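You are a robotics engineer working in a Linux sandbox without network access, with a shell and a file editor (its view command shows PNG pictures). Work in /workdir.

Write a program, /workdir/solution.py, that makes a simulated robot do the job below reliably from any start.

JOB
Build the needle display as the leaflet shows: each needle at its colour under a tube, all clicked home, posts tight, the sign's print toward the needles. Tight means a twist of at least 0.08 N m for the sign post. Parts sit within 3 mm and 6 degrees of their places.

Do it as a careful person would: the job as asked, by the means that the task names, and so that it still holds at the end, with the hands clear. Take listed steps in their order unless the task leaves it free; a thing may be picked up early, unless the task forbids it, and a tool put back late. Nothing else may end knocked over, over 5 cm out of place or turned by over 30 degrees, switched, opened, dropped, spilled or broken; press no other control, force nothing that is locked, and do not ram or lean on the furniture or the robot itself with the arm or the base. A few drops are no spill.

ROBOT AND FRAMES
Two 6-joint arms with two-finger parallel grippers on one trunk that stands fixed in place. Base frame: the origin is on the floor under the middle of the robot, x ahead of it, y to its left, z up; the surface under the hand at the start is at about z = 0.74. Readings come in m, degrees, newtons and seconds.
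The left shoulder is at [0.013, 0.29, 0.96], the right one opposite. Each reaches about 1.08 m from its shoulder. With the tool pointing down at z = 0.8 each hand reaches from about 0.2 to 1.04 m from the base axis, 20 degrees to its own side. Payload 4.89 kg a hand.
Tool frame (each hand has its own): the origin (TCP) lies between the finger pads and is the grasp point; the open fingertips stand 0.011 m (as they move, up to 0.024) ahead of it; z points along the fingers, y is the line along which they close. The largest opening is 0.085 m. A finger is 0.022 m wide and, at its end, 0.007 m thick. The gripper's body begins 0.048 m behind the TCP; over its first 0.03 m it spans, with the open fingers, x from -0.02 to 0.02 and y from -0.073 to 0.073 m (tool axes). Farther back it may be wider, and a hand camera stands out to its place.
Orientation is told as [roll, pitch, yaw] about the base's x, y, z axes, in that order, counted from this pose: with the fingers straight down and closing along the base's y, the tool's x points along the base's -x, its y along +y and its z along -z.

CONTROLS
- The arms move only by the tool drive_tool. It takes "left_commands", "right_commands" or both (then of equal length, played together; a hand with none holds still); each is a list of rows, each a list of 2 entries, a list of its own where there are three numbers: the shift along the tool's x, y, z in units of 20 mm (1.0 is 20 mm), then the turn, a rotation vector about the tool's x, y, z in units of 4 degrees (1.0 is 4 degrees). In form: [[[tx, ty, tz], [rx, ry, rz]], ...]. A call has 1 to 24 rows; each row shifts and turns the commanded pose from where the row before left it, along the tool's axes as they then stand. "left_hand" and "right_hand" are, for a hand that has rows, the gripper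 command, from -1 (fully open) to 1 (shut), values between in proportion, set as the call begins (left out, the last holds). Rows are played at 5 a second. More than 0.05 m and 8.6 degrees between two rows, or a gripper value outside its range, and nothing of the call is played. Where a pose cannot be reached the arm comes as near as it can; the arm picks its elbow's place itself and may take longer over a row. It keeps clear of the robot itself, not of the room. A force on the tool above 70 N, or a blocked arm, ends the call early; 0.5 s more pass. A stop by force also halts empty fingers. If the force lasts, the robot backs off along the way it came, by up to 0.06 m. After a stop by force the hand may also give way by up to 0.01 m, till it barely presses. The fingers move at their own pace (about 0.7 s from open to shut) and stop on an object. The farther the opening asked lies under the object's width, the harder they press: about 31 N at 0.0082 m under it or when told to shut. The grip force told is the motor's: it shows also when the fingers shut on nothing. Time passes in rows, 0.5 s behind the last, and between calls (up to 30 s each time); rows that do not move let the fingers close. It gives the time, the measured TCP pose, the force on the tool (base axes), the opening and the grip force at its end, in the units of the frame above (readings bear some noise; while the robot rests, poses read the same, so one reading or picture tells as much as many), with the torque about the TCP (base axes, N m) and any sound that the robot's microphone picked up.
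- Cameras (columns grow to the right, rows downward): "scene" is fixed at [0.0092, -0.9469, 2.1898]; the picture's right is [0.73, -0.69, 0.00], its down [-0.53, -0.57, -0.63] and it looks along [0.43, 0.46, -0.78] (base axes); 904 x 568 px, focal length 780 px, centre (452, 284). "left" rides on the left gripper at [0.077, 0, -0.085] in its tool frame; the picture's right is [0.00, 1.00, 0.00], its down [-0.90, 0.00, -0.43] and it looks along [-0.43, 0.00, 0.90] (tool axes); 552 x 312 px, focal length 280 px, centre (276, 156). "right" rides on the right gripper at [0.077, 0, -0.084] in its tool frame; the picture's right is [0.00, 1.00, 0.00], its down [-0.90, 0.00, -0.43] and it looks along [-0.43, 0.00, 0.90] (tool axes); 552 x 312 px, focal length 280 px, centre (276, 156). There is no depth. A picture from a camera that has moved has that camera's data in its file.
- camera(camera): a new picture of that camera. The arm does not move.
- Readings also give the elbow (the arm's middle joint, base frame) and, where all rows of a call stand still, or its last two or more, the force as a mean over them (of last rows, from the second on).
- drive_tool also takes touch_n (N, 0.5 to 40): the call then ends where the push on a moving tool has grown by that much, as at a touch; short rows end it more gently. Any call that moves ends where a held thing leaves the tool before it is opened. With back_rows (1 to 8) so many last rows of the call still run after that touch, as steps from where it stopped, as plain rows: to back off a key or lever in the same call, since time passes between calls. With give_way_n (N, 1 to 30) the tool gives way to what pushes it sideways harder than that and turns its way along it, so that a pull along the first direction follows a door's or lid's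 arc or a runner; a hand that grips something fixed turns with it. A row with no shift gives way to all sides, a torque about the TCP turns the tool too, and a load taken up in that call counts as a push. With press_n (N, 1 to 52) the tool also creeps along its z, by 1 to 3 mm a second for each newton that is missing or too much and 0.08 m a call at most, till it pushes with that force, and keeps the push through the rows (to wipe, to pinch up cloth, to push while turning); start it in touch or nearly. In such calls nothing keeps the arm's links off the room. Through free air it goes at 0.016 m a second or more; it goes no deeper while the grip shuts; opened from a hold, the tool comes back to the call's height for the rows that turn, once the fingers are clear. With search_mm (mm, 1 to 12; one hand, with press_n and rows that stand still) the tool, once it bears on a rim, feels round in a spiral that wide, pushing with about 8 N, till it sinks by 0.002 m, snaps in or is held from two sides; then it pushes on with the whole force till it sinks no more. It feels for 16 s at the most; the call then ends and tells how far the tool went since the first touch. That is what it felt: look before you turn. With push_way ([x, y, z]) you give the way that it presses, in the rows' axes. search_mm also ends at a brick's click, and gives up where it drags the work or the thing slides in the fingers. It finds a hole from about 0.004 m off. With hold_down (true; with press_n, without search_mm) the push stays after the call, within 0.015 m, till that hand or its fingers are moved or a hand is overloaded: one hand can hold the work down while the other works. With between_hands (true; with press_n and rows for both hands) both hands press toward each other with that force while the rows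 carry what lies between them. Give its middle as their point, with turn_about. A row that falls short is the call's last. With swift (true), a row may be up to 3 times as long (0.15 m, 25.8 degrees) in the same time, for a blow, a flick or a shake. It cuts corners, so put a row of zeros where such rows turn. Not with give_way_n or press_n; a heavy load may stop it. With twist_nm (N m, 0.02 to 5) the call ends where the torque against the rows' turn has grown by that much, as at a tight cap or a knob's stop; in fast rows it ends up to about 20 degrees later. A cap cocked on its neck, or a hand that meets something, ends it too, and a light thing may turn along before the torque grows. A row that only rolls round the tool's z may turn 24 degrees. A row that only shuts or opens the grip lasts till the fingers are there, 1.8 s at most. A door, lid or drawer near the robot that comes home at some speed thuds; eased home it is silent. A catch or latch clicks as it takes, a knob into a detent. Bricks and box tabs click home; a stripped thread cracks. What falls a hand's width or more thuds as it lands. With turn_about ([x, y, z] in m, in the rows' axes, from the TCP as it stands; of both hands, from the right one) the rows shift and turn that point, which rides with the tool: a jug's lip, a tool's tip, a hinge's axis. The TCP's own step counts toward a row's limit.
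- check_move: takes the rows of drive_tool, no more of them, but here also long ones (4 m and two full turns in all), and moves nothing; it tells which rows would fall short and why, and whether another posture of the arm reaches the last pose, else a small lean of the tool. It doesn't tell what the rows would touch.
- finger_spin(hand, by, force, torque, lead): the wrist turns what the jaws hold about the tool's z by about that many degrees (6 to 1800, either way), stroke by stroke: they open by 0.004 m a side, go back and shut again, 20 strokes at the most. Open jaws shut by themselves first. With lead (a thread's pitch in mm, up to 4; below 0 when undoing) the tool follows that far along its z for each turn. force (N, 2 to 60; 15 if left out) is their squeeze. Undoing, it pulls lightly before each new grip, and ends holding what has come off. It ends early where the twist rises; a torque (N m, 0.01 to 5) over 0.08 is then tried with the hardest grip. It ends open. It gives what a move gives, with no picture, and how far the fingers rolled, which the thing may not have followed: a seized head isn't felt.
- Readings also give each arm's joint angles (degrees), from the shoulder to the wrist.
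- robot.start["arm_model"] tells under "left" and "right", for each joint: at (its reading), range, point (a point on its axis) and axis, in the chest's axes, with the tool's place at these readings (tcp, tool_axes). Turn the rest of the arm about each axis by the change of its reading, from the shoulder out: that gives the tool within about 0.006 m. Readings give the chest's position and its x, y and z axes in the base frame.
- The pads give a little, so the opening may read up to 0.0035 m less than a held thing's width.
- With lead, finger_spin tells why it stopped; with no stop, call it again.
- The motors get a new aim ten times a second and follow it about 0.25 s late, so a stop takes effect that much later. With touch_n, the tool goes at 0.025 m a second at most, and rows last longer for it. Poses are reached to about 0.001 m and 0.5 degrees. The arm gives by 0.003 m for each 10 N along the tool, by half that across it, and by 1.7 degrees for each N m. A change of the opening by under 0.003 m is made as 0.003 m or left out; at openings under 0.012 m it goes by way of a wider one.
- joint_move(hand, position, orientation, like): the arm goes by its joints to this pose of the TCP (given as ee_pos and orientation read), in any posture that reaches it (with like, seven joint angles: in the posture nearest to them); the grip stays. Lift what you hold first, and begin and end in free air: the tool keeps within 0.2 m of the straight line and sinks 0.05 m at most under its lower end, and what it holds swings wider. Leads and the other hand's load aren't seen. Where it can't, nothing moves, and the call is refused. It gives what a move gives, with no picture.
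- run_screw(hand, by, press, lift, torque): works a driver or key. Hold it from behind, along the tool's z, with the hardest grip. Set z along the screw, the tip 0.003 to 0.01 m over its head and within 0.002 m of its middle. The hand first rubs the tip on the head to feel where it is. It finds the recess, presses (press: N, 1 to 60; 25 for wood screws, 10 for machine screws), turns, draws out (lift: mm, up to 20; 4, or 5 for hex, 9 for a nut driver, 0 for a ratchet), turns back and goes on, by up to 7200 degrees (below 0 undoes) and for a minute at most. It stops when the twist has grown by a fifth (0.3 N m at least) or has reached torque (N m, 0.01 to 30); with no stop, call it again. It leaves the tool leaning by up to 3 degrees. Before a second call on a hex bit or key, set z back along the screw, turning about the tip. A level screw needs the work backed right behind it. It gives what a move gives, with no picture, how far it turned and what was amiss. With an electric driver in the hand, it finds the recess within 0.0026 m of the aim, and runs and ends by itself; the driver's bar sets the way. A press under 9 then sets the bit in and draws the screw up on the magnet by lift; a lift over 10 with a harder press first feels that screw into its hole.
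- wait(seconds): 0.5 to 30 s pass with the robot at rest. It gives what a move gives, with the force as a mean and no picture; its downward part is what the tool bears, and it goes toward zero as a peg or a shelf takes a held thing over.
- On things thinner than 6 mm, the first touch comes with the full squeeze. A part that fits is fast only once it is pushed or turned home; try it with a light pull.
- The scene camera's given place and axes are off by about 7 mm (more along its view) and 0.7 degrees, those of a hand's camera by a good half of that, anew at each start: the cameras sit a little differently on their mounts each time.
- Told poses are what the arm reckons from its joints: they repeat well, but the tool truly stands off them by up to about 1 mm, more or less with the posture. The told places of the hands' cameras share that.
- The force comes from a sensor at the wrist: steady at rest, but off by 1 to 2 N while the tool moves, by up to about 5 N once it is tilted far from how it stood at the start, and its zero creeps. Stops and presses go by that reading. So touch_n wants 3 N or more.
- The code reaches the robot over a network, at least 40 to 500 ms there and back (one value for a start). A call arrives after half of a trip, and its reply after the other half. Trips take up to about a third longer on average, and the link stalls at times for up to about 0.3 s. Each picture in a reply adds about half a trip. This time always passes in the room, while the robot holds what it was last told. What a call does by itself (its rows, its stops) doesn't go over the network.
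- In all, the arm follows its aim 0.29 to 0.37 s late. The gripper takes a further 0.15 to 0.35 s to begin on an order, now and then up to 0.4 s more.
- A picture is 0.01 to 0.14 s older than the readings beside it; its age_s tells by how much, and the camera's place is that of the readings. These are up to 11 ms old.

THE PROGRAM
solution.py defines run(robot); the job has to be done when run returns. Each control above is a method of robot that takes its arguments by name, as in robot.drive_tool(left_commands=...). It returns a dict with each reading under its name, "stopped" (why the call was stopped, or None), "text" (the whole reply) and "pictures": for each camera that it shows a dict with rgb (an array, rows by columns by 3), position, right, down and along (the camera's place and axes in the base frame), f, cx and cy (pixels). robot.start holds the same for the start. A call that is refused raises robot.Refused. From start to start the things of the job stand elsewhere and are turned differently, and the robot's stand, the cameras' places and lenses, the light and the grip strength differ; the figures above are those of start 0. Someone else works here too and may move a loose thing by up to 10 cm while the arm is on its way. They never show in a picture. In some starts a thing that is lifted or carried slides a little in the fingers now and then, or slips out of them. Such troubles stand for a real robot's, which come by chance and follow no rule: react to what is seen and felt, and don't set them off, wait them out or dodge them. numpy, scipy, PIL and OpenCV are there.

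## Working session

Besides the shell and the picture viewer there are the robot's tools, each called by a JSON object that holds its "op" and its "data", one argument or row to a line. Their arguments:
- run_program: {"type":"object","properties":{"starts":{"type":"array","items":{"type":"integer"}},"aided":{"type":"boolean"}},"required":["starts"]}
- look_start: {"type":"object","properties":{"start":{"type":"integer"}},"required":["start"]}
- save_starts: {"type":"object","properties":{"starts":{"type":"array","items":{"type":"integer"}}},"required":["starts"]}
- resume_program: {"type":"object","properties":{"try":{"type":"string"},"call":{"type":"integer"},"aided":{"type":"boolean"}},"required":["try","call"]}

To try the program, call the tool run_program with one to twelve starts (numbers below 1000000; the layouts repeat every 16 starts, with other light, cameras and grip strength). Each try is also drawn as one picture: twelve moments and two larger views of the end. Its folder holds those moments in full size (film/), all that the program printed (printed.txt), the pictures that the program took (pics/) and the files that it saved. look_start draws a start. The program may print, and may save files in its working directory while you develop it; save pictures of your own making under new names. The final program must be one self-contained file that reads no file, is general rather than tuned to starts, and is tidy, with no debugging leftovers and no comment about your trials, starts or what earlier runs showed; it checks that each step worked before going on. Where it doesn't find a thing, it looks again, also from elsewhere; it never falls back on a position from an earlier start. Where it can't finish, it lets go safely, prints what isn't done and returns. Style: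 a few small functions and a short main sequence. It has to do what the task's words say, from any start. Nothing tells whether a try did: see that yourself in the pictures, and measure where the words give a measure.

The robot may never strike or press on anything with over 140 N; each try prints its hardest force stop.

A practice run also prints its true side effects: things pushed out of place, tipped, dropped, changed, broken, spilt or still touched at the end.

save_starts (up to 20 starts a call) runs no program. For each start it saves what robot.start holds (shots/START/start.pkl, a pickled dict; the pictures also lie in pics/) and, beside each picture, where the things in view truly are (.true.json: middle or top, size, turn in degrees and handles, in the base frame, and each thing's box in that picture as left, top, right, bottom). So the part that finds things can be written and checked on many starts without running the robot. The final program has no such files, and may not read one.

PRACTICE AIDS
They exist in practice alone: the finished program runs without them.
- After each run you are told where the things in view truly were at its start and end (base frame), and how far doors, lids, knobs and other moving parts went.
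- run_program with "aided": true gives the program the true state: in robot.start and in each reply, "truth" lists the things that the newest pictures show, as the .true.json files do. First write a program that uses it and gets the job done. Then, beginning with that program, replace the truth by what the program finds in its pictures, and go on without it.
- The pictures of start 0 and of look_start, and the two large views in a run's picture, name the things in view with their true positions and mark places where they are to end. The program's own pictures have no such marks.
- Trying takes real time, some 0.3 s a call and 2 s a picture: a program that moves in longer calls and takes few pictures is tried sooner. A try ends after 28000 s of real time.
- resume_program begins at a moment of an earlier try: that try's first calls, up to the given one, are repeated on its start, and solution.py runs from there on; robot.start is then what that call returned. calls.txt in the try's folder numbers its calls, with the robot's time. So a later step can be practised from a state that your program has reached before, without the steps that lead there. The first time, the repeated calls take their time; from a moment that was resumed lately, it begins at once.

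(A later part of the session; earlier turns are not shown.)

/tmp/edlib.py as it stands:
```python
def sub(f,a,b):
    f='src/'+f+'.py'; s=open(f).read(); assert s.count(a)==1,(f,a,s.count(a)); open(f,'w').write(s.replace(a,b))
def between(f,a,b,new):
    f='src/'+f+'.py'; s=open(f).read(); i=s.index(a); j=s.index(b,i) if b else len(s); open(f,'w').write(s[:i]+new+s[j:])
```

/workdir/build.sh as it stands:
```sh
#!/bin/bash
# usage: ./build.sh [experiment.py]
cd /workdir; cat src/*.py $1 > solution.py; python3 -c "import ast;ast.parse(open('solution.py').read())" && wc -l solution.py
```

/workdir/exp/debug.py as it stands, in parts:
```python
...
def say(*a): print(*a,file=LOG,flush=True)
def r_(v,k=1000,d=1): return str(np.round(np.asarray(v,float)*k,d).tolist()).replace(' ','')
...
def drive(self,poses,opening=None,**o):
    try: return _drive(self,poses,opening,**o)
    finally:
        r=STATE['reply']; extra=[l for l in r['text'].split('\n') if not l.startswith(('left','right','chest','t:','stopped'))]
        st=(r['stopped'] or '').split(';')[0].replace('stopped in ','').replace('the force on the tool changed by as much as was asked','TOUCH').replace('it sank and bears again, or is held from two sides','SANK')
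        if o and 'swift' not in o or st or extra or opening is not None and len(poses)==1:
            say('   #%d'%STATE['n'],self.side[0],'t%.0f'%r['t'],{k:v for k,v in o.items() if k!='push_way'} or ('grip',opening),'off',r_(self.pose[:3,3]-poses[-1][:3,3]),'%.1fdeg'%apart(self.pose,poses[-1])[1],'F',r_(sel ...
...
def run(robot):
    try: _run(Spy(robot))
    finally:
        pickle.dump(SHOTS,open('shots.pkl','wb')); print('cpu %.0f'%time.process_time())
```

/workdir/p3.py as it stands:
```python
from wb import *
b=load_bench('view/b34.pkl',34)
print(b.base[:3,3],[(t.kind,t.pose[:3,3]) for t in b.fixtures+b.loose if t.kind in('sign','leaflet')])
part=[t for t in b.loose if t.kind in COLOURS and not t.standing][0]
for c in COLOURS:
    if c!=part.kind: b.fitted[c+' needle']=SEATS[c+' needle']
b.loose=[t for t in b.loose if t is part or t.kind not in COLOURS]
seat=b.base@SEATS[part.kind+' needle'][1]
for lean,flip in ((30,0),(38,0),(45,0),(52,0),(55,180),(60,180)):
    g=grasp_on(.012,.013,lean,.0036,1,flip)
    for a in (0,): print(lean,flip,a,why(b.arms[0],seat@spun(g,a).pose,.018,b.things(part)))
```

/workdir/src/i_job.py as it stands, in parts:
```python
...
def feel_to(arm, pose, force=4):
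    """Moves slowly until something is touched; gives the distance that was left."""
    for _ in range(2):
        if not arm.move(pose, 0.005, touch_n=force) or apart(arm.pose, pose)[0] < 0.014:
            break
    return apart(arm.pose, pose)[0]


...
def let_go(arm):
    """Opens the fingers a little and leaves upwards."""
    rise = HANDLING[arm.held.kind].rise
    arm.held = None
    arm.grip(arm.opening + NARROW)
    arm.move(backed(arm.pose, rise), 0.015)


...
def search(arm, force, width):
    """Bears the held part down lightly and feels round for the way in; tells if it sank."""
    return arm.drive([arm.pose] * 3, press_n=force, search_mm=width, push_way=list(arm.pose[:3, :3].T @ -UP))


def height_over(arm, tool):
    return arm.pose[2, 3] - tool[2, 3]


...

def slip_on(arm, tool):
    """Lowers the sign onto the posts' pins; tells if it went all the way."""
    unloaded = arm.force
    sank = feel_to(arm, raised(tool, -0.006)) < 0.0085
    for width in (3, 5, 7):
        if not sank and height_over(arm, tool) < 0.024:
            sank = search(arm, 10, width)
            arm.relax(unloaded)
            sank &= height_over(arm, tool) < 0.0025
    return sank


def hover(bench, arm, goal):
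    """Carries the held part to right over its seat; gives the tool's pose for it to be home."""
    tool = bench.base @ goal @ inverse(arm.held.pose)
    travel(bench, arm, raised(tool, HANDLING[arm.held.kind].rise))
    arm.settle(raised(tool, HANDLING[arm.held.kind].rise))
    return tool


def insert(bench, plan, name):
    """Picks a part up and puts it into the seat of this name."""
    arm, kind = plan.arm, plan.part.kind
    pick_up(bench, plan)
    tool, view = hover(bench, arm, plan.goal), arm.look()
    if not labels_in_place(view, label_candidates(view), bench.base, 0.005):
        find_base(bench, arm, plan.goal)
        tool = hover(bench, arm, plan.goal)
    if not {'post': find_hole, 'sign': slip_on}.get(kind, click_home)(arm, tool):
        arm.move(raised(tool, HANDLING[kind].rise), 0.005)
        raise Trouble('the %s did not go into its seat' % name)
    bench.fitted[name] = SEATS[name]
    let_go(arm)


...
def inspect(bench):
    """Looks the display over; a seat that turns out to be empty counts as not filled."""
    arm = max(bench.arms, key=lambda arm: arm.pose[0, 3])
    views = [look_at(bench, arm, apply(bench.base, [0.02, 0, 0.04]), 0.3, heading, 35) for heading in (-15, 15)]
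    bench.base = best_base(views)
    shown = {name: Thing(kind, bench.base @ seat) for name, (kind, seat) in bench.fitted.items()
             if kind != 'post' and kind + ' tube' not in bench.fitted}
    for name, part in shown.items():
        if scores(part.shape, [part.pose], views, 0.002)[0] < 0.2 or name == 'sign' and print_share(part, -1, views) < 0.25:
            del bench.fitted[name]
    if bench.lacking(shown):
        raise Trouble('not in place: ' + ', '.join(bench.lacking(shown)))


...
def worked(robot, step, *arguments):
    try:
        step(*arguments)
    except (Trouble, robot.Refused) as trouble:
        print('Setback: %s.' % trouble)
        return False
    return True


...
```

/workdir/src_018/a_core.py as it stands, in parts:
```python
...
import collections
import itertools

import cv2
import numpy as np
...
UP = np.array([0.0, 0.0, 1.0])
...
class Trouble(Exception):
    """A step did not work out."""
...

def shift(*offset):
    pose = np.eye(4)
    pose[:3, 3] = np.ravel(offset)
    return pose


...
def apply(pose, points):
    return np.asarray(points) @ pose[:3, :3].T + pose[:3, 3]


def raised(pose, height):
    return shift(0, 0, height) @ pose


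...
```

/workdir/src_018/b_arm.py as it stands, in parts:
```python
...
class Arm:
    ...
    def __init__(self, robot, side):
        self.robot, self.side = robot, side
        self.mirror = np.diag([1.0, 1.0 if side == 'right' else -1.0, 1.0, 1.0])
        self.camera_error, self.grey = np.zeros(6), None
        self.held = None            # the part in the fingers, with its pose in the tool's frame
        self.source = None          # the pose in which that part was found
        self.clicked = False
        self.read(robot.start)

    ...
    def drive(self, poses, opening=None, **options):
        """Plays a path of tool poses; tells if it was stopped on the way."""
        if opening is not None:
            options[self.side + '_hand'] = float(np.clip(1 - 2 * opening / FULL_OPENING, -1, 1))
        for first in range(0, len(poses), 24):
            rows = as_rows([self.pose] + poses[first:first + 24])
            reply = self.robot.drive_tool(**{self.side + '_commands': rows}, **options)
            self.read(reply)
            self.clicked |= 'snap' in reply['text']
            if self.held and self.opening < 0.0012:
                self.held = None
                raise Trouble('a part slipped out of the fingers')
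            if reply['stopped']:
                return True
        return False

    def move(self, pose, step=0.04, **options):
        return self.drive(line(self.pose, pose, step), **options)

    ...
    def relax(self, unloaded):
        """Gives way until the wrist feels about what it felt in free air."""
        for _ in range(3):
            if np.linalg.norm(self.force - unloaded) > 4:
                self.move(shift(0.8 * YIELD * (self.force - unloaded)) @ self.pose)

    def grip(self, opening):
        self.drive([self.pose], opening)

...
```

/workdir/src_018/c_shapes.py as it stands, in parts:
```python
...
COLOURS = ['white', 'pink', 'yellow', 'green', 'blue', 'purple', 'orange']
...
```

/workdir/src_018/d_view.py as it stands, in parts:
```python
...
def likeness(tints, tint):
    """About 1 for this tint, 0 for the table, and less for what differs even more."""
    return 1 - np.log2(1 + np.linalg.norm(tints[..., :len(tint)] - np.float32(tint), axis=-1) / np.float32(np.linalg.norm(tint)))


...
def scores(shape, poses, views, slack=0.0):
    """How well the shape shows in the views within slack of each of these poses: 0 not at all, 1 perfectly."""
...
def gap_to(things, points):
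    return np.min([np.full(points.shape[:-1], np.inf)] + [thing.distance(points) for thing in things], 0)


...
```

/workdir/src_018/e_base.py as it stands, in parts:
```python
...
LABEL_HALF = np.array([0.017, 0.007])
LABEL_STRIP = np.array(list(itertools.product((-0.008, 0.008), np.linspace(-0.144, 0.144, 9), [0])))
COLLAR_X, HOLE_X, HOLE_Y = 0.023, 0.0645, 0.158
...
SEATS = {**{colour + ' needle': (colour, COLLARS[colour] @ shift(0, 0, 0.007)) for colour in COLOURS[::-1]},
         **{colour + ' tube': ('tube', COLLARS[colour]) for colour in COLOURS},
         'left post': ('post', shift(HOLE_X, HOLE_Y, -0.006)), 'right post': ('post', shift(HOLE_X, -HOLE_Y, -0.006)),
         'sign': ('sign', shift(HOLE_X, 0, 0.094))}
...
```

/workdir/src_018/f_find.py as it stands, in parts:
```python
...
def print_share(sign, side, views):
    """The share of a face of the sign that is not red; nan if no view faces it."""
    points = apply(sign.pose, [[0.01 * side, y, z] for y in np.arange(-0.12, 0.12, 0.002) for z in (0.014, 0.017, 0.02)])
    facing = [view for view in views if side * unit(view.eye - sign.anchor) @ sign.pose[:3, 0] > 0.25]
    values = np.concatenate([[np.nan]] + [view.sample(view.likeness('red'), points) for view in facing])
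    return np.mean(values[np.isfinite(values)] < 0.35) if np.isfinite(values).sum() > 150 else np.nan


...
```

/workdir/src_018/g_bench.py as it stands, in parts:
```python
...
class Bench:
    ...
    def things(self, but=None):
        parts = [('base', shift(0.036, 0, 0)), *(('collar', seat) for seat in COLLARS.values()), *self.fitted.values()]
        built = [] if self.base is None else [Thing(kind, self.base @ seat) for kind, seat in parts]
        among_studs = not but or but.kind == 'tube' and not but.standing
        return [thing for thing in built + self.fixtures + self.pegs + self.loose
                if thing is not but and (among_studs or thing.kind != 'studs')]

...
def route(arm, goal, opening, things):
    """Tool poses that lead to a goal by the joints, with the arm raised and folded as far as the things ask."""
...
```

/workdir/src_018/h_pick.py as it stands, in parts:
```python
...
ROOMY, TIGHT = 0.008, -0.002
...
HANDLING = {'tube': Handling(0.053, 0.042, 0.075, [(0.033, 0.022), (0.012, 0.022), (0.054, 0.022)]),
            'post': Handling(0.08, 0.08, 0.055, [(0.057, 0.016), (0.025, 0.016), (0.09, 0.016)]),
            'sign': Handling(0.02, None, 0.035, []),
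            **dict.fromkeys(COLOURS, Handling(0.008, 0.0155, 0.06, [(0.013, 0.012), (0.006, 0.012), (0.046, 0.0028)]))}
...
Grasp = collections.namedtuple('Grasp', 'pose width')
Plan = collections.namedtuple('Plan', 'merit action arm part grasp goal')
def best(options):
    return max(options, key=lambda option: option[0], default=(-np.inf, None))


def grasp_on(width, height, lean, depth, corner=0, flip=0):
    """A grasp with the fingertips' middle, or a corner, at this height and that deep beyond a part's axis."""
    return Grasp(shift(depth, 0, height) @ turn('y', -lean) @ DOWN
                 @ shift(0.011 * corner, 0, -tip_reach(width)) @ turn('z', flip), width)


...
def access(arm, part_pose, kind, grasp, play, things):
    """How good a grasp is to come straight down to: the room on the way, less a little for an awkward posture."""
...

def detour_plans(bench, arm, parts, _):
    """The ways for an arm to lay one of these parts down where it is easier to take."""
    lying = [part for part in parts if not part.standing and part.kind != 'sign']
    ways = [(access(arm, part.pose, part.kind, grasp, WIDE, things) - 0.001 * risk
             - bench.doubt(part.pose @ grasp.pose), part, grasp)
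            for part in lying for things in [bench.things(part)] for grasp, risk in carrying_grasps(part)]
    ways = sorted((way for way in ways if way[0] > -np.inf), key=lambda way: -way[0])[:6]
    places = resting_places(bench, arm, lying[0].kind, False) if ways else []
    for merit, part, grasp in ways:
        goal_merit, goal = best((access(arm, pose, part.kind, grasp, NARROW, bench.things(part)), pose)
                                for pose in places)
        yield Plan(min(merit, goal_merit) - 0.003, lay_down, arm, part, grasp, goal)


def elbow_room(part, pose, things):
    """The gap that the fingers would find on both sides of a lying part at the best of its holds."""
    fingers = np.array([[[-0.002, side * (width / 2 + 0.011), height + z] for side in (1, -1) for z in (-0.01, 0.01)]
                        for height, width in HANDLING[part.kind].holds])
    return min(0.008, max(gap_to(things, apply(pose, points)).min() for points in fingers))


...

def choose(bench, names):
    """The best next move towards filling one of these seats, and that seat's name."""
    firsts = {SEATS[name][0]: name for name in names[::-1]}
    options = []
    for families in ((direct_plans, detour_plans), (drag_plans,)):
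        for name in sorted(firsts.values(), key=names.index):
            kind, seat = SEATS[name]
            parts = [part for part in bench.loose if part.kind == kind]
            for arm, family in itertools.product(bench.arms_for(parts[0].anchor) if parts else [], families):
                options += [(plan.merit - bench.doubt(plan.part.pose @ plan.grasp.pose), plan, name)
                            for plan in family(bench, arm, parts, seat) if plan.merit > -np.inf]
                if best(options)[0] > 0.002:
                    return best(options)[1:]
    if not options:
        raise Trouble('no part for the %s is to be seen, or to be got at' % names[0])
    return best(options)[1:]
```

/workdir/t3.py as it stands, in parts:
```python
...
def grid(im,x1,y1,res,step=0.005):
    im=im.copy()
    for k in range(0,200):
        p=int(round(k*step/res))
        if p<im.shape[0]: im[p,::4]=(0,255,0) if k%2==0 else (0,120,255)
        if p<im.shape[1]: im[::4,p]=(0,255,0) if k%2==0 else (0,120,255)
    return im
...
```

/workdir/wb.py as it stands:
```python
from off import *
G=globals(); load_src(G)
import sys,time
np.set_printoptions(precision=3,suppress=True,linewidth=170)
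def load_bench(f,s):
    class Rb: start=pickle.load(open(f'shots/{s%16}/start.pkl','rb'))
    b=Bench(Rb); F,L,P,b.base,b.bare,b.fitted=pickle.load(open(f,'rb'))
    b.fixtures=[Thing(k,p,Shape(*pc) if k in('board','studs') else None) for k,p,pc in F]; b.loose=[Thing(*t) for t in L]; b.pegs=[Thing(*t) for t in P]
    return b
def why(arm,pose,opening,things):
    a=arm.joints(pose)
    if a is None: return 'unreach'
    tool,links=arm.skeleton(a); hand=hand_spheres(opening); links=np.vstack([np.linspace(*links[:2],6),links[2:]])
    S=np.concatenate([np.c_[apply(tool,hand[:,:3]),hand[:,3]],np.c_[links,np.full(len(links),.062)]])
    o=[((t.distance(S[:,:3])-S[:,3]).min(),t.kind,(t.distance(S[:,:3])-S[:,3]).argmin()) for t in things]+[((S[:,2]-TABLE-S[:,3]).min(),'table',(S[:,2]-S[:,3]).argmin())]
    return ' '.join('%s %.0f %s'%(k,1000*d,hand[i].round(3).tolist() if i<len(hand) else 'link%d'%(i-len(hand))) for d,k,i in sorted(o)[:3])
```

```bash
cd /workdir && grep -B7 -A6 "heard: pop" runs/01[68]_*/log.txt | cut -c1-210; cat edlib.py
```

```text
runs/016_start36/log.txt-   #340 r t991 {'touch_n': 4} off [0.3,-0.1,0.5] 0.1deg F [-1.3,-0.1,1.8] T [0.22,-0.1,0.17] gap 33.6 
runs/016_start36/log.txt-   #341 r t993 ('grip', 0) off [-0.1,0.1,0.1] 0.5deg F [-1.2,-0.1,2.4] T [0.27,-0.11,0.17] gap 24.0 
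runs/016_start36/log.txt-  held err [-1,-0,-2] tilt 0/1
runs/016_start36/log.txt-   #349 r t1014 {'touch_n': 4} off [-0.6,0.4,6.4] 0.4deg F [-0.8,1.1,2.9] T [-0.23,0.0,-0.03] gap 24.0 row 17: TOUCH
runs/016_start36/log.txt-   #350 r t1018 {'touch_n': 20} off [0.1,0.4,17.3] 0.6deg F [-4.0,0.8,3.3] T [-0.34,0.06,-0.07] gap 24.0 row 10: TOUCH
runs/016_start36/log.txt-   #351 r t1029 {'press_n': 20, 'search_mm': 3} off [-2.1,0.7,-3.2] 3.3deg F [-0.1,1.3,4.1] T [-0.13,0.12,-0.02] gap 24.0 row 3: SANK the right went: [-0.0019, 0.0011, -0.0033] heard: s
runs/016_start36/log.txt-  home [-2.6,1.5,-3.5]
runs/016_start36/log.txt:   #352 r t1031 ('grip', 0.03) off [-0.6,1.5,-0.1] 0.1deg F [-2.3,3.7,2.4] T [-0.28,-0.01,-0.06] gap 29.5  heard: pop
runs/016_start36/log.txt-   #353 r t1033 ('grip', None) off [1.4,-1.4,-0.1] 0.1deg F [-0.8,0.2,1.5] T [-0.14,-0.02,-0.05] gap 30.0  heard: snap
runs/016_start36/log.txt-#353 choose green_tube right lay_down from [674.0,-507.0,752.0] lie lean 115 w 22 merit 4.6
runs/016_start36/log.txt-  close 0.62 moved [-0.5,1.1,0.0] 0.0deg err [1,-1,0] tilt 90/90 
runs/016_start36/log.txt-   #359 r t1083 {'touch_n': 4} off [0.8,0.1,0.1] 0.2deg F [-1.0,0.8,0.9] T [-0.12,-0.2,0.05] gap 30.0 
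runs/016_start36/log.txt-   #360 r t1085 ('grip', 0) off [0.0,0.0,0.2] 0.0deg F [-0.9,0.8,0.9] T [-0.09,-0.19,0.05] gap 24.8 
runs/016_start36/log.txt-   #367 r t1103 {'touch_n': 3} off [0.4,-0.5,8.1] 0.1deg F [-0.4,0.6,1.8] T [-0.07,-0.21,0.05] gap 24.8 row 17: TOUCH
def sub(f,a,b):
    f='src/'+f+'.py'; s=open(f).read(); assert s.count(a)==1,(f,a,s.count(a)); open(f,'w').write(s.replace(a,b))
def between(f,a,b,new):
    f='src/'+f+'.py'; s=open(f).read(); i=s.index(a); j=s.index(b,i) if b else len(s); open(f,'w').write(s[:i]+new+s[j:])
```

```bash
cd /workdir && cat > /tmp/ed8.py <<'E'
import sys; sys.path.insert(0,'/workdir')
from edlib import *
sub('a_core','import itertools\n','import itertools\nimport re\n')
sub('b_arm',"""            self.clicked |= 'snap' in reply['text']
""","""            for sound in re.findall('snap|pop', reply['text']):
                self.clicked = sound == 'snap'
""")
sub('b_arm',"        self.clicked = False\n","        self.clicked = False        # whether the last thing heard was a part clicking home\n")
between('i_job','def slip_on','def hover','''def slip_on(arm, tool):
    """Lowers the sign onto the posts' pins; tells if it went all the way."""
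    unloaded = arm.force
    for _ in range(2):
        feel_to(arm, raised(tool, -0.006))
    for width in (3, 5, 7):
        if 0.005 < height_over(arm, tool) < 0.024:
            search(arm, 10, width)
            arm.relax(unloaded)
    return abs(height_over(arm, tool)) < 0.005


''')
sub('i_job',"""    if not {'post': find_hole, 'sign': slip_on}.get(kind, click_home)(arm, tool):
        arm.move(raised(tool, HANDLING[kind].rise), 0.005)
        raise Trouble('the %s did not go into its seat' % name)
    bench.fitted[name] = SEATS[name]
    let_go(arm)
""","""    seat = {'post': find_hole, 'sign': slip_on}.get(kind, click_home)
    if not seat(arm, tool):
        arm.move(raised(tool, HANDLING[kind].rise), 0.005)
        raise Trouble('the %s did not go into its seat' % name)
    let_go(arm)
    if seat is click_home and not arm.clicked:
        raise Trouble('the %s popped out again' % name)
    bench.fitted[name] = SEATS[name]
""")
sub('i_job',"except (Trouble, robot.Refused) as","except (Trouble, ValueError, robot.Refused) as")
sub('i_job',"""        if scores(part.shape, [part.pose], views, 0.002)[0] < 0.2 or name == 'sign' and print_share(part, -1, views) < 0.25:
""","""        backwards = name == 'sign' and print_share(part, -1, views) < 0.25
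        if backwards or scores(part.shape, [part.pose], views, 0.002)[0] < 0.2:
""")
sub('d_view',"""    return 1 - np.log2(1 + np.linalg.norm(tints[..., :len(tint)] - np.float32(tint), axis=-1) / np.float32(np.linalg.norm(tint)))
""","""    tint = np.float32(tint)
    return 1 - np.log2(1 + np.linalg.norm(tints[..., :len(tint)] - tint, axis=-1) / np.linalg.norm(tint))
""")
sub('f_find',"""    points = apply(sign.pose, [[0.01 * side, y, z] for y in np.arange(-0.12, 0.12, 0.002) for z in (0.014, 0.017, 0.02)])
""","""    points = apply(sign.pose, grid([0.01 * side], np.arange(-0.12, 0.12, 0.002), (0.014, 0.017, 0.02)))
""")
sub('a_core','def shift(*offset):','''def grid(*values):
    return np.array(list(itertools.product(*values)))


def shift(*offset):''')
sub('e_base',"np.array(list(itertools.product((-0.008, 0.008), np.linspace(-0.144, 0.144, 9), [0])))","grid((-0.008, 0.008), np.linspace(-0.144, 0.144, 9), [0])")
between('h_pick','def elbow_room','def choose','''def elbow_room(part, pull, things):
    """The gap that the fingers would find beside a lying part, pulled this way, at the best of its holds."""
    fingers = [grid([-0.002], (width / 2 + 0.011, -width / 2 - 0.011), (height - 0.01, height + 0.01))
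               for height, width in HANDLING[part.kind].holds]
    return min(ROOMY, gap_to(things, apply(part.pose, fingers + pull)).min(1).max())


def best_pull(part, things):
    """The room that a short pull along the table can gain round a lying part, and that pull in its frame."""
    spine = np.linspace(0, part.shape.length, 12)[:, None] * UP
    need = min(gap_to(things, apply(part.pose, spine)).min(), 0.006) - 0.0015
    pulls = [pull for pull in grid([0], (0, 0.005, -0.005), (0, 0.02, -0.02, 0.04, -0.04))
             if gap_to(things, apply(part.pose, spine + np.linspace(0, pull, 5)[:, None])).min() > need]
    return best((elbow_room(part, pull, things) - elbow_room(part, pulls[0], things) - 0.01 * np.linalg.norm(pull), pull)
                for pull in pulls)


def drag_plans(bench, arm, parts, _):
    """The ways for the shut fingers to drag one of these parts clear of what it lies against."""
    touches = [*grid((90, 70, 110), (0, 180), [0]), *grid([90], (90, 270), (0, 0.007, -0.007))]
    for part in filter(lies_loose, parts):
        things, (height, width) = bench.things(part), HANDLING[part.kind].holds[0]
        gain, pull = best_pull(part, things)
        for lean, flip, aside in touches if gain > 0.001 else []:
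            pose = grasp_on(0, height - 0.003, lean, -width / 2, np.sign(90 - lean), flip).pose
            touch, goal = Grasp(shift(0, aside, 0) @ pose, 0), part.pose @ shift(pull)
            merit = min(access(arm, place, part.kind, touch, 0, things) for place in (part.pose, goal))
            yield Plan(min(merit, 0.1 * merit) - 0.002, drag, arm, part, touch, goal)


''')
sub('h_pick',"""    lying = [part for part in parts if not part.standing and part.kind != 'sign']
""","""    lying = list(filter(lies_loose, parts))
""")
sub('h_pick','def detour_plans','''def lies_loose(part):
    return not part.standing and part.kind != 'sign'


def detour_plans''')
E
python3 /tmp/ed8.py && sed -i "s/print('cpu %.0f'%time.process_time())/import resource; print('cpu %.0f rss %d'%(time.process_time(),resource.getrusage(resource.RUSAGE_SELF).ru_maxrss\/\/1024))/" exp/debug.py && tail -3 exp/debug.py && awk 'length>120{print FILENAME": "FNR": "length}' src/*.py; ls runs | grep 015; grep -n "drag" p1.py p3.py t1[0-4].py | head
```

```text
    try: _run(Spy(robot))
    finally:
        pickle.dump(SHOTS,open('shots.pkl','wb')); import resource; print('cpu %.0f rss %d'%(time.process_time(),resource.getrusage(resource.RUSAGE_SELF).ru_maxrss//1024))
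src/h_pick.py: 145: 121
015_start32
015_start34
015_start37
015_start40
015_start41
015_start45
```

```bash
cd /workdir && python3 - <<'E'
import sys; sys.path.insert(0,'/workdir')
from edlib import *
sub('h_pick',"""    return best((elbow_room(part, pull, things) - elbow_room(part, pulls[0], things) - 0.01 * np.linalg.norm(pull), pull)
                for pull in pulls)
""","""    now = elbow_room(part, np.zeros(3), things)
    return best((elbow_room(part, pull, things) - now - 0.01 * np.linalg.norm(pull), pull) for pull in pulls)
""")
E
cat > exp/e10.py <<'E'

# practice only: opens the fingers on the way, to exercise the recovery
_go=go; DROPS=[]
def go(bench,arm,goal,opening=None):
    if 'rng' not in STATE: STATE['rng']=np.random.default_rng(int(abs(arm.robot.start['left_ee_pos'][0])*1e4)+int(arm.robot.start['pictures']['left']['rgb'].sum()))
    rng=STATE['rng']
    if arm.held:
        kind=arm.held.kind; cls='needle' if kind in COLOURS else kind
        if DROPS.count(cls)<{'needle':2,'tube':2}.get(cls,1) and rng.random()<{'needle':.22,'tube':.12,'post':.3,'sign':.6}[cls]:
            way=route(arm,goal,arm.opening,bench.things())
            if way:
                arm.drive(way[:max(1,int(len(way)*rng.uniform(0,1)))]); DROPS.append(cls)
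                say('  !! #%d'%STATE['n'],'go DROP_%s_at_%s'%(kind,r_((arm.pose@arm.held.pose)[:3,3],d=0)))
                arm.held=None; arm.grip(arm.opening+.008); arm.grip(0)
                raise Trouble('dropped on purpose')
    return _go(bench,arm,goal,opening)
E
./build.sh "exp/debug.py exp/e10.py"
```

```text
1532 solution.py
```

{"op": "run_program", "data": {
  "starts": [65,68,71,72,74,75],
  "aided": true
}}

```text
start 65: the program ran to its end; ended at 2394 s after 1011 calls; force stops 0; side effects: none; picture: runs/019_start65/film.png
truly, at the start (base frame, m): header sign middle [0.62, -0.054, 0.757], turned 92.0 degrees; white sample needle middle [0.903, 0.409, 0.779], turned -92.0 degrees; pink sample needle middle [0.846, 0.389, 0.779], turned -92.0 degrees; yellow sample needle middle [0.902, 0.364, 0.779], turned -92.0 degrees; green sample needle middle [0.85, 0.479, 0.779], turned -92.0 degrees; blue sample needle middle [0.845, 0.344, 0.779], turned -92.0 degrees; purple sample needle middle [0.848, 0.434, 0.779], turned -92.0 degrees; orange sample needle middle [0.905, 0.454, 0.779], turned -92.0 degrees; cover tube middle [0.695, -0.157, 0.764], turned -112.0 degrees; cover tube middle [0.702, -0.222, 0.789], turned -80.0 degrees; cover tube middle [0.748, -0.322, 0.764], turned 170.0 degrees; cover tube middle [0.754, -0.429, 0.752], turned 158.0 degrees; cover tube middle [0.799, -0.167, 0.759], turned 128.0 degrees; cover tube middle [0.816, -0.218, 0.759], turned 143.0 degrees; cover tube middle [0.793, -0.305, 0.764], turned 164.0 degrees; sign post middle [0.864, -0.171, 0.805], turned -80.0 degrees
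truly, at the end (base frame, m): header sign middle [0.877, 0.05, 0.876], turned -90.0 degrees; white sample needle middle [0.835, 0.176, 0.799], turned -126.0 degrees; pink sample needle middle [0.835, 0.134, 0.799], turned -125.0 degrees; yellow sample needle middle [0.836, 0.092, 0.799], turned -112.0 degrees; green sample needle middle [0.836, 0.05, 0.799], turned -122.0 degrees; blue sample needle middle [0.836, 0.008, 0.799], turned -109.0 degrees; purple sample needle middle [0.836, -0.034, 0.799], turned -171.0 degrees; orange sample needle middle [0.836, -0.076, 0.799], turned -100.0 degrees; cover tube middle [0.836, -0.034, 0.802], turned -101.0 degrees; cover tube middle [0.835, 0.176, 0.802], turned -50.0 degrees; cover tube middle [0.836, 0.05, 0.802], turned -120.0 degrees; cover tube middle [0.835, 0.134, 0.802], turned -123.0 degrees; cover tube middle [0.836, -0.076, 0.802], turned 127.0 degrees; cover tube middle [0.836, 0.092, 0.802], turned -30.0 degrees; cover tube middle [0.836, 0.008, 0.802], turned 61.0 degrees; sign post middle [0.877, 0.208, 0.815], turned -65.0 degrees
Setback: dropped on purpose.
Setback: the pink tube did not go into its seat.
Setback: dropped on purpose.
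Setback: dropped on purpose.
Setback: dropped on purpose.
cpu 340 rss 407

start 68: the program ran to its end; ended at 1831 s after 762 calls; force stops 0; side effects: none; picture: runs/019_start68/film.png
truly, at the start (base frame, m): header sign middle [0.67, -0.058, 0.757], turned -103.0 degrees; white sample needle middle [0.807, 0.288, 0.779], turned -55.0 degrees; pink sample needle middle [0.774, 0.238, 0.779], turned -55.0 degrees; yellow sample needle middle [0.833, 0.251, 0.779], turned -55.0 degrees; green sample needle middle [0.723, 0.312, 0.779], turned -55.0 degrees; blue sample needle middle [0.8, 0.201, 0.779], turned -55.0 degrees; purple sample needle middle [0.748, 0.275, 0.779], turned -55.0 degrees; orange sample needle middle [0.782, 0.325, 0.779], turned -55.0 degrees; cover tube middle [0.779, -0.283, 0.752], turned 112.0 degrees; cover tube middle [0.757, -0.385, 0.764], turned -18.0 degrees; cover tube middle [0.726, -0.432, 0.789], turned -96.0 degrees; cover tube middle [0.7, -0.523, 0.752], turned -33.0 degrees; cover tube middle [0.833, -0.346, 0.752], turned 3.0 degrees; cover tube middle [0.828, -0.442, 0.752], turned -16.0 degrees; cover tube middle [0.871, -0.425, 0.752], turned 25.0 degrees; sign post middle [0.924, -0.282, 0.805], turned -73.0 degrees
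truly, at the end (base frame, m): header sign middle [0.67, -0.058, 0.757], turned -103.0 degrees; white sample needle middle [0.835, 0.076, 0.799], turned -82.0 degrees; pink sample needle middle [0.796, 0.038, 0.77], turned -61.0 degrees; yellow sample needle middle [0.835, -0.008, 0.799], turned -37.0 degrees; green sample needle middle [0.835, -0.05, 0.799], turned -86.0 degrees; blue sample needle middle [0.836, -0.092, 0.799], turned -53.0 degrees; purple sample needle middle [0.836, -0.134, 0.799], turned -52.0 degrees; orange sample needle middle [0.836, -0.176, 0.799], turned -87.0 degrees; cover tube middle [0.779, -0.283, 0.752], turned 112.0 degrees; cover tube middle [0.757, -0.385, 0.764], turned -18.0 degrees; cover tube middle [0.726, -0.432, 0.789], turned -96.0 degrees; cover tube middle [0.7, -0.523, 0.752], turned -33.0 degrees; cover tube middle [0.833, -0.346, 0.752], turned 3.0 degrees; cover tube middle [0.828, -0.442, 0.752], turned -16.0 degrees; cover tube middle [0.871, -0.425, 0.752], turned 25.0 degrees; sign post middle [0.924, -0.282, 0.805], turned -73.0 degrees
Setback: dropped on purpose.
Setback: a part is not where it was.
Setback: a part slipped out of the fingers.
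Setback: a part slipped out of the fingers.
Setback: a part slipped out of the fingers.
Setback: no part for the pink needle is to be seen, or to be got at.
Setback: no part for the pink needle is to be seen, or to be got at.
Setback: no part for the pink needle is to be seen, or to be got at.
Setback: no part for the pink needle is to be seen, or to be got at.
Not done: pink needle, white tube, pink tube, yellow tube, green tube, blue tube, purple tube, orange tube, left post, right post, sign, left post tight, right post tight
cpu 361 rss 608

start 71: the program ran to its end; ended at 4744 s after 2456 calls; force stops 0; side effects: none; picture: runs/019_start71/film.png
truly, at the start (base frame, m): header sign middle [0.664, -0.056, 0.757], turned -99.0 degrees; white sample needle middle [0.893, 0.276, 0.779], turned -102.0 degrees; pink sample needle middle [0.833, 0.265, 0.779], turned -102.0 degrees; yellow sample needle middle [0.884, 0.231, 0.779], turned -102.0 degrees; green sample needle middle [0.851, 0.353, 0.779], turned -102.0 degrees; blue sample needle middle [0.824, 0.221, 0.779], turned -102.0 degrees; purple sample needle middle [0.842, 0.309, 0.779], turned -102.0 degrees; orange sample needle middle [0.902, 0.32, 0.779], turned -102.0 degrees; cover tube middle [0.766, -0.196, 0.752], turned 117.0 degrees; cover tube middle [0.634, -0.32, 0.752], turned 172.0 degrees; cover tube middle [0.664, -0.401, 0.789], turned -118.0 degrees; cover tube middle [0.671, -0.47, 0.764], turned -100.0 degrees; cover tube middle [0.814, -0.329, 0.752], turned 47.0 degrees; cover tube middle [0.724, -0.407, 0.789], turned -118.0 degrees; cover tube middle [0.831, -0.381, 0.752], turned -126.0 degrees; sign post middle [0.872, -0.278, 0.805], turned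 -73.0 degrees
truly, at the end (base frame, m): header sign middle [0.666, -0.064, 0.75], turned -78.0 degrees; white sample needle middle [0.834, 0.076, 0.799], turned -122.0 degrees; pink sample needle middle [0.834, 0.034, 0.799], turned -118.0 degrees; yellow sample needle middle [0.834, -0.008, 0.799], turned -45.0 degrees; green sample needle middle [0.834, -0.05, 0.799], turned -134.0 degrees; blue sample needle middle [0.834, -0.092, 0.799], turned 147.0 degrees; purple sample needle middle [0.834, -0.134, 0.799], turned -176.0 degrees; orange sample needle middle [0.834, -0.176, 0.799], turned -115.0 degrees; cover tube middle [0.834, -0.05, 0.802], turned -121.0 degrees; cover tube middle [0.834, -0.008, 0.802], turned 61.0 degrees; cover tube middle [0.834, 0.034, 0.802], turned -44.0 degrees; cover tube middle [0.834, -0.092, 0.802], turned -135.0 degrees; cover tube middle [0.834, -0.176, 0.801], turned -180.0 degrees; cover tube middle [0.834, 0.076, 0.802], turned -73.0 degrees; cover tube middle [0.834, -0.134, 0.802], turned 3.0 degrees; sign post middle [0.876, 0.108, 0.815], turned -43.0 degrees
Setback: dropped on purpose.
Setback: a part slipped out of the fingers.
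Setback: dropped on purpose.
Setback: a part slipped out of the fingers.
Setback: the yellow tube did not go into its seat.
Setback: dropped on purpose.
Setback: dropped on purpose.
Setback: the parts do not stay where they are seen.
Setback: the right post did not go into its seat.
Setback: a part slipped out of the fingers.
Setback: the right post is not in its hole.
Setback: no part for the right post is to be seen, or to be got at.
Setback: dropped on purpose.
Setback: no part for the sign is to be seen, or to be got at.
Setback: no part for the sign is to be seen, or to be got at.
Setback: no part for the sign is to be seen, or to be got at.
Setback: no part for the sign is to be seen, or to be got at.
Setback: no part for the sign is to be seen, or to be got at.
Setback: no part for the sign is to be seen, or to be got at.
Not done: sign
cpu 774 rss 874

start 72: the program ran to its end; ended at 1860 s after 832 calls; force stops 0; side effects: none; picture: runs/019_start72/film.png
truly, at the start (base frame, m): header sign middle [0.735, -0.01, 0.757], turned 92.0 degrees; white sample needle middle [0.935, 0.283, 0.779], turned -87.0 degrees; pink sample needle middle [0.88, 0.258, 0.779], turned -87.0 degrees; yellow sample needle middle [0.937, 0.238, 0.779], turned -87.0 degrees; green sample needle middle [0.876, 0.348, 0.779], turned -87.0 degrees; blue sample needle middle [0.882, 0.213, 0.779], turned -87.0 degrees; purple sample needle middle [0.878, 0.303, 0.779], turned -87.0 degrees; orange sample needle middle [0.933, 0.328, 0.779], turned -87.0 degrees; cover tube middle [0.737, -0.248, 0.752], turned -49.0 degrees; cover tube middle [0.691, -0.328, 0.752], turned -72.0 degrees; cover tube middle [0.701, -0.447, 0.752], turned 26.0 degrees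; cover tube middle [0.746, -0.521, 0.752], turned -58.0 degrees; cover tube middle [0.83, -0.302, 0.764], turned -42.0 degrees; cover tube middle [0.856, -0.367, 0.789], turned -87.0 degrees; cover tube middle [0.87, -0.492, 0.752], turned -105.0 degrees; sign post middle [0.947, -0.275, 0.805], turned -68.0 degrees
truly, at the end (base frame, m): header sign middle [0.735, -0.01, 0.757], turned 92.0 degrees; white sample needle middle [0.886, 0.076, 0.799], turned -101.0 degrees; pink sample needle middle [0.886, 0.034, 0.799], turned -102.0 degrees; yellow sample needle middle [0.886, -0.008, 0.799], turned -123.0 degrees; green sample needle middle [0.886, -0.05, 0.799], turned -102.0 degrees; blue sample needle middle [0.886, -0.092, 0.799], turned -136.0 degrees; purple sample needle middle [0.886, -0.134, 0.799], turned -121.0 degrees; orange sample needle middle [1.019, 0.052, 0.746], turned 129.0 degrees; cover tube middle [0.737, -0.248, 0.752], turned -49.0 degrees; cover tube middle [0.691, -0.328, 0.752], turned -72.0 degrees; cover tube middle [0.701, -0.447, 0.752], turned 26.0 degrees; cover tube middle [0.746, -0.521, 0.752], turned -58.0 degrees; cover tube middle [0.83, -0.302, 0.764], turned -42.0 degrees; cover tube middle [0.856, -0.367, 0.789], turned -87.0 degrees; cover tube middle [0.87, -0.492, 0.752], turned -105.0 degrees; sign post middle [0.947, -0.275, 0.805], turned -68.0 degrees
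Setback: dropped on purpose.
Setback: dropped on purpose.
Setback: a part is not where it was.
Setback: no part for the orange needle is to be seen, or to be got at.
Setback: no part for the orange needle is to be seen, or to be got at.
Setback: the fingers met something on their way down.
Setback: no part for the orange needle is to be seen, or to be got at.
Setback: no part for the orange needle is to be seen, or to be got at.
Setback: no part for the orange needle is to be seen, or to be got at.
Setback: the fingers met something on their way down.
Not done: orange needle, white tube, pink tube, yellow tube, green tube, blue tube, purple tube, orange tube, left post, right post, sign, left post tight, right post tight
cpu 408 rss 616

start 74: the program ran to its end; ended at 3255 s after 1561 calls; force stops 0; side effects: none; picture: runs/019_start74/film.png
truly, at the start (base frame, m): header sign middle [0.703, -0.005, 0.757], turned -90.0 degrees; white sample needle middle [0.851, 0.227, 0.779], turned -87.0 degrees; pink sample needle middle [0.796, 0.202, 0.779], turned -87.0 degrees; yellow sample needle middle [0.853, 0.182, 0.779], turned -87.0 degrees; green sample needle middle [0.792, 0.292, 0.779], turned -87.0 degrees; blue sample needle middle [0.798, 0.157, 0.779], turned -87.0 degrees; purple sample needle middle [0.794, 0.247, 0.779], turned -87.0 degrees; orange sample needle middle [0.849, 0.272, 0.779], turned -87.0 degrees; cover tube middle [0.658, -0.31, 0.752], turned 31.0 degrees; cover tube middle [0.68, -0.375, 0.752], turned 177.0 degrees; cover tube middle [0.675, -0.471, 0.752], turned 159.0 degrees; cover tube middle [0.733, -0.553, 0.752], turned 177.0 degrees; cover tube middle [0.792, -0.326, 0.764], turned -79.0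 degrees; cover tube middle [0.788, -0.415, 0.789], turned -90.0 degrees; cover tube middle [0.804, -0.488, 0.764], turned 121.0 degrees; sign post middle [0.931, -0.365, 0.805], turned -112.0 degrees
truly, at the end (base frame, m): header sign middle [0.72, -0.055, 0.75], turned -95.0 degrees; white sample needle middle [0.835, 0.025, 0.799], turned -105.0 degrees; pink sample needle middle [0.834, -0.017, 0.799], turned -102.0 degrees; yellow sample needle middle [0.832, -0.059, 0.799], turned -135.0 degrees; green sample needle middle [0.831, -0.1, 0.799], turned 165.0 degrees; blue sample needle middle [0.829, -0.142, 0.799], turned -142.0 degrees; purple sample needle middle [0.828, -0.184, 0.799], turned 166.0 degrees; orange sample needle middle [0.826, -0.226, 0.799], turned 103.0 degrees; cover tube middle [0.831, -0.1, 0.802], turned -126.0 degrees; cover tube middle [0.829, -0.142, 0.802], turned 13.0 degrees; cover tube middle [0.832, -0.059, 0.802], turned -16.0 degrees; cover tube middle [0.834, -0.017, 0.802], turned -113.0 degrees; cover tube middle [0.826, -0.226, 0.802], turned 106.0 degrees; cover tube middle [0.835, 0.025, 0.802], turned -46.0 degrees; cover tube middle [0.828, -0.184, 0.802], turned -123.0 degrees; sign post middle [0.879, 0.056, 0.815], turned -84.0 degrees
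Setback: the orange needle popped out again.
Setback: dropped on purpose.
Setback: dropped on purpose.
Setback: no part for the orange needle is to be seen, or to be got at.
Setback: dropped on purpose.
Setback: dropped on purpose.
Setback: dropped on purpose.
Setback: no part for the sign is to be seen, or to be got at.
Setback: no part for the sign is to be seen, or to be got at.
Setback: no part for the sign is to be seen, or to be got at.
Setback: no part for the sign is to be seen, or to be got at.
Setback: no part for the sign is to be seen, or to be got at.
Setback: no part for the sign is to be seen, or to be got at.
Not done: sign
cpu 540 rss 630

start 75: the program ran to its end; ended at 3020 s after 1172 calls; force stops 0; side effects: none; picture: runs/019_start75/film.png
truly, at the start (base frame, m): header sign middle [0.666, 0.026, 0.757], turned -82.0 degrees; white sample needle middle [0.764, 0.311, 0.779], turned -125.0 degrees; pink sample needle middle [0.705, 0.325, 0.779], turned -125.0 degrees; yellow sample needle middle [0.738, 0.274, 0.779], turned -125.0 degrees; green sample needle middle [0.757, 0.398, 0.779], turned -125.0 degrees; blue sample needle middle [0.679, 0.288, 0.779], turned -125.0 degrees; purple sample needle middle [0.731, 0.362, 0.779], turned -125.0 degrees; orange sample needle middle [0.79, 0.348, 0.779], turned -125.0 degrees; cover tube middle [0.806, -0.197, 0.752], turned 42.0 degrees; cover tube middle [0.669, -0.249, 0.752], turned -90.0 degrees; cover tube middle [0.636, -0.348, 0.752], turned -100.0 degrees; cover tube middle [0.738, -0.414, 0.764], turned -1.0 degrees; cover tube middle [0.814, -0.301, 0.789], turned -91.0 degrees; cover tube middle [0.813, -0.346, 0.789], turned -91.0 degrees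; cover tube middle [0.813, -0.449, 0.761], turned -54.0 degrees; sign post middle [0.995, -0.288, 0.805], turned -68.0 degrees
truly, at the end (base frame, m): header sign middle [0.666, 0.026, 0.757], turned -82.0 degrees; white sample needle middle [0.836, 0.126, 0.799], turned -139.0 degrees; pink sample needle middle [0.836, 0.084, 0.799], turned -139.0 degrees; yellow sample needle middle [0.836, 0.042, 0.799], turned -123.0 degrees; green sample needle middle [0.836, 0.0, 0.799], turned -155.0 degrees; blue sample needle middle [0.836, -0.042, 0.799], turned -58.0 degrees; purple sample needle middle [0.836, -0.084, 0.799], turned 174.0 degrees; orange sample needle middle [0.836, -0.126, 0.799], turned 175.0 degrees; cover tube middle [0.836, -0.126, 0.802], turned 59.0 degrees; cover tube middle [0.836, 0.0, 0.802], turned -106.0 degrees; cover tube middle [0.836, 0.042, 0.802], turned -117.0 degrees; cover tube middle [0.836, -0.084, 0.802], turned -88.0 degrees; cover tube middle [0.836, 0.084, 0.802], turned -31.0 degrees; cover tube middle [0.836, 0.126, 0.802], turned -1.0 degrees; cover tube middle [0.836, -0.042, 0.802], turned -136.0 degrees; sign post middle [0.931, 0.132, 0.748], turned -161.0 degrees
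Setback: dropped on purpose.
Setback: dropped on purpose.
Setback: dropped on purpose.
Setback: no part for the right post is to be seen, or to be got at.
Setback: no part for the right post is to be seen, or to be got at.
Setback: the left arm finds no free way.
Setback: no part for the right post is to be seen, or to be got at.
Setback: the left arm finds no free way.
Setback: no part for the right post is to be seen, or to be got at.
Setback: no part for the right post is to be seen, or to be got at.
Not done: right post, sign, right post tight
cpu 421 rss 615
```

```bash
cd /workdir; python3 brief.py runs/019_start{68,72} | cut -c1-260
```

```text
== runs/019_start68

#53 survey si74 tu64 tu62 tu61 tu60 tu56 tu54 tu49 po78 po75 or57 pu47 bl48 gr52 ye62 pi54 wh53 [813.0,-50.8] 
#53 orN L|25 m7.0 c.57[-1,1,0] h[-0,-0,1] t7.6 P* H[0.4,-0.0,-0.3] 
#73 puN L|15 m7.2 c.49[0,1,0] h[-0,0,-0] t7.2 P* H[0.8,-0.0,-1.8] 
#95 blN L|15 m7.3 c.43[-0,1,0] h[-0,0,0] t7.2 P* H[0.8,-0.0,-1.6] 
#115 grN L|15 m7.4 c.46[0,1,0] h[-1,0,0] t7.0 P* H[-0.1,-0.2,-0.3] 
#135 yeN L|15 m7.4 c.54[-0,0,0] h[-0,0,-2] t6.1 P* H[0.4,0.0,-3.1] 
#155 piN L|15 m7.5 c.46[-0,1,0] 
!! #169 go DROP_pink_at_[834.0,60.0,831.0] 
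!! #171 travel dropped on purpose 
#217 survey si76 tu64 tu61 tu59 tu58 tu57 tu55 tu51 po77 po75 pi41_[586,493,749] wh58 [813.0,-50.8] 
#217 piN L_45 m7.1 
!! #224 look_closely a part is not where it was 
#310 survey si72 tu65 tu63 tu63 tu60 tu56 tu55 tu41 po61 po47 pi62_[823,46,771] wh43 [813.2,-50.7] 
#310 whN L|15 m7.5 c.49[-1,0,0] h[-1,1,0] t12.1 S-7.3* H[-2.1,0.0,-1.2] 
#333 piN R~w3:65 m1.6 c.35[2,0,1] 
!! #344 pick_up a part slipped out of the fingers 
#388 survey si79 tu63 tu60 tu60 tu58 tu58 tu55 tu54 po78 po76 pi62_[820,45,773] [812.6,-51.1] 
#388 piN L~w3:115 m2.1 c.34[-0,2,1] 
!! #397 pick_up a part slipped out of the fingers 
#483 survey si72 tu65 tu62 tu61 tu60 tu56 tu54 tu41 po61 po54 pi60_[817,49,773] [812.7,-51.0] 
#483 piN L~w3:90 m2.9 c.45[-0,-0,1] 
!! #494 pick_up a part slipped out of the fingers 
#540 survey si72 tu67 tu65 tu61 tu59 tu57 tu57 tu42 po72 po68 [813.1,-51.6] 
!! #540 choose no part for the pink needle is to be seen, or to be got at 
#626 survey si67 tu67 tu62 tu60 tu59 tu58 tu56 tu46 po48 po45 [813.3,-50.0] 
!! #626 choose no part for the pink needle is to be seen, or to be got at 
#672 survey si77 tu63 tu62 tu61 tu58 tu58 tu55 tu55 po77 po75 [812.3,-49.3] 
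!! #672 choose no part for the pink needle is to be seen, or to be got at 
#758 survey si72 tu65 tu65 tu62 tu61 tu60 tu57 po61 po53 [812.5,-51.2] 
!! #758 choose no part for the pink needle is to be seen, or to be got at
== runs/019_start72

#53 survey si71 tu68 tu66 tu66 tu65 tu63 tu62 tu57 po79 po73 or73 pu50 bl43 gr54 ye70 pi59 wh63 [861.9,-48.7] 
#53 orN L|35 m6.7 c.63[-1,0,0] 
!! #67 go DROP_orange_at_[949.0,23.0,863.0] 
!! #69 travel dropped on purpose 
#115 survey si69 tu69 tu65 tu65 tu65 tu64 tu61 tu57 po78 po73 or49_[1005,42,748] pu50 bl39 gr59 ye69 pi56 wh64 [861.8,-48.7] 
#115 puN L|25 m7.0 c.40[-0,0,0] 
!! #126 go DROP_purple_at_[911.0,201.0,848.0] 
!! #128 travel dropped on purpose 
#214 survey si63 tu68 tu66 tu65 tu64 tu62 tu61 tu51 po60 po51 or28 pu55_[872,155,746] bl45 gr53 ye56 pi51 wh56 [862.0,-48.6] 
#214 orN L|35 m6.6 
!! #221 look_closely a part is not where it was 
#267 survey si69 tu67 tu64 tu64 tu62 tu61 tu59 tu54 po79 po74 or51_[1006,42,748] pu52_[872,154,746] bl39 gr58 ye54 pi52 wh67 [862.1,-48.9] 
#267 blN L|15 m7.2 c.45[0,1,0] h[1,-1,0] t10.3 S-4.3* H[0.8,-1.3,0.0] 
#290 puN L~w12:90 m3.1 c.46[0,1,0] t8.7 
#304 puN L_45 m7.0 c.52[0,-0,0] h[-0,0,1] t11.5 S-5.0 P* H[-1.4,0.1,-1.8] 
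#329 grN L|15 m7.3 c.42[-0,0,0] h[-0,0,-1] t10.2 S-5.0* H[-1.1,0.1,-0.8] 
#351 yeN L|15 m7.3 c.54[-0,0,0] h[-0,-0,-1] t10.8 S-5.7* H[-1.1,-0.2,-0.9] 
#372 piN L|15 m7.4 c.46[0,0,0] h[0,1,-1] t7.0 P* H[-0.2,-0.2,-0.2] 
#394 whN L|15 m7.5 c.49[-1,0,0] h[-1,0,0] t12.1 S-6.2* H[-1.4,-0.1,-0.1] 
!! #412 choose no part for the orange needle is to be seen, or to be got at 
#458 survey si69 tu68 tu66 tu65 tu64 tu63 tu62 tu58 po77 po73 or46_[1004,42,749] [861.9,-48.5] 
!! #458 choose no part for the orange needle is to be seen, or to be got at 
#544 survey si60 tu68 tu65 tu64 tu63 tu62 tu61 tu51 po61 po51 or28 [861.7,-48.8] 
#544 orN L|35 m6.3 c.15[-15,-13,21] t7.2 
!! #553 pick_up the fingers met something on their way down 
#599 survey si70 tu66 tu64 tu64 tu62 tu61 tu58 tu53 po76 po74 or48_[1007,42,747] [861.8,-48.7] 
!! #599 choose no part for the orange needle is to be seen, or to be got at 
#685 survey si61 tu68 tu67 tu66 tu66 tu64 tu64 tu42 po45 po45 or41_[1007,42,748] [862.0,-48.6] 
!! #685 choose no part for the orange needle is to be seen, or to be got at 
#731 survey si68 tu69 tu66 tu66 tu65 tu64 tu62 tu58 po77 po72 or47_[1005,42,748] [862.0,-48.7] 
!! #731 choose no part for the orange needle is to be seen, or to be got at 
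#817 survey si63 tu66 tu65 tu64 tu63 tu62 tu59 tu49 po62 po54 or29 [861.7,-48.8] 
#817 orN L|35 m6.3 c.16[-16,-14,21] t7.7 
!! #828 pick_up the fingers met something on their way down
```

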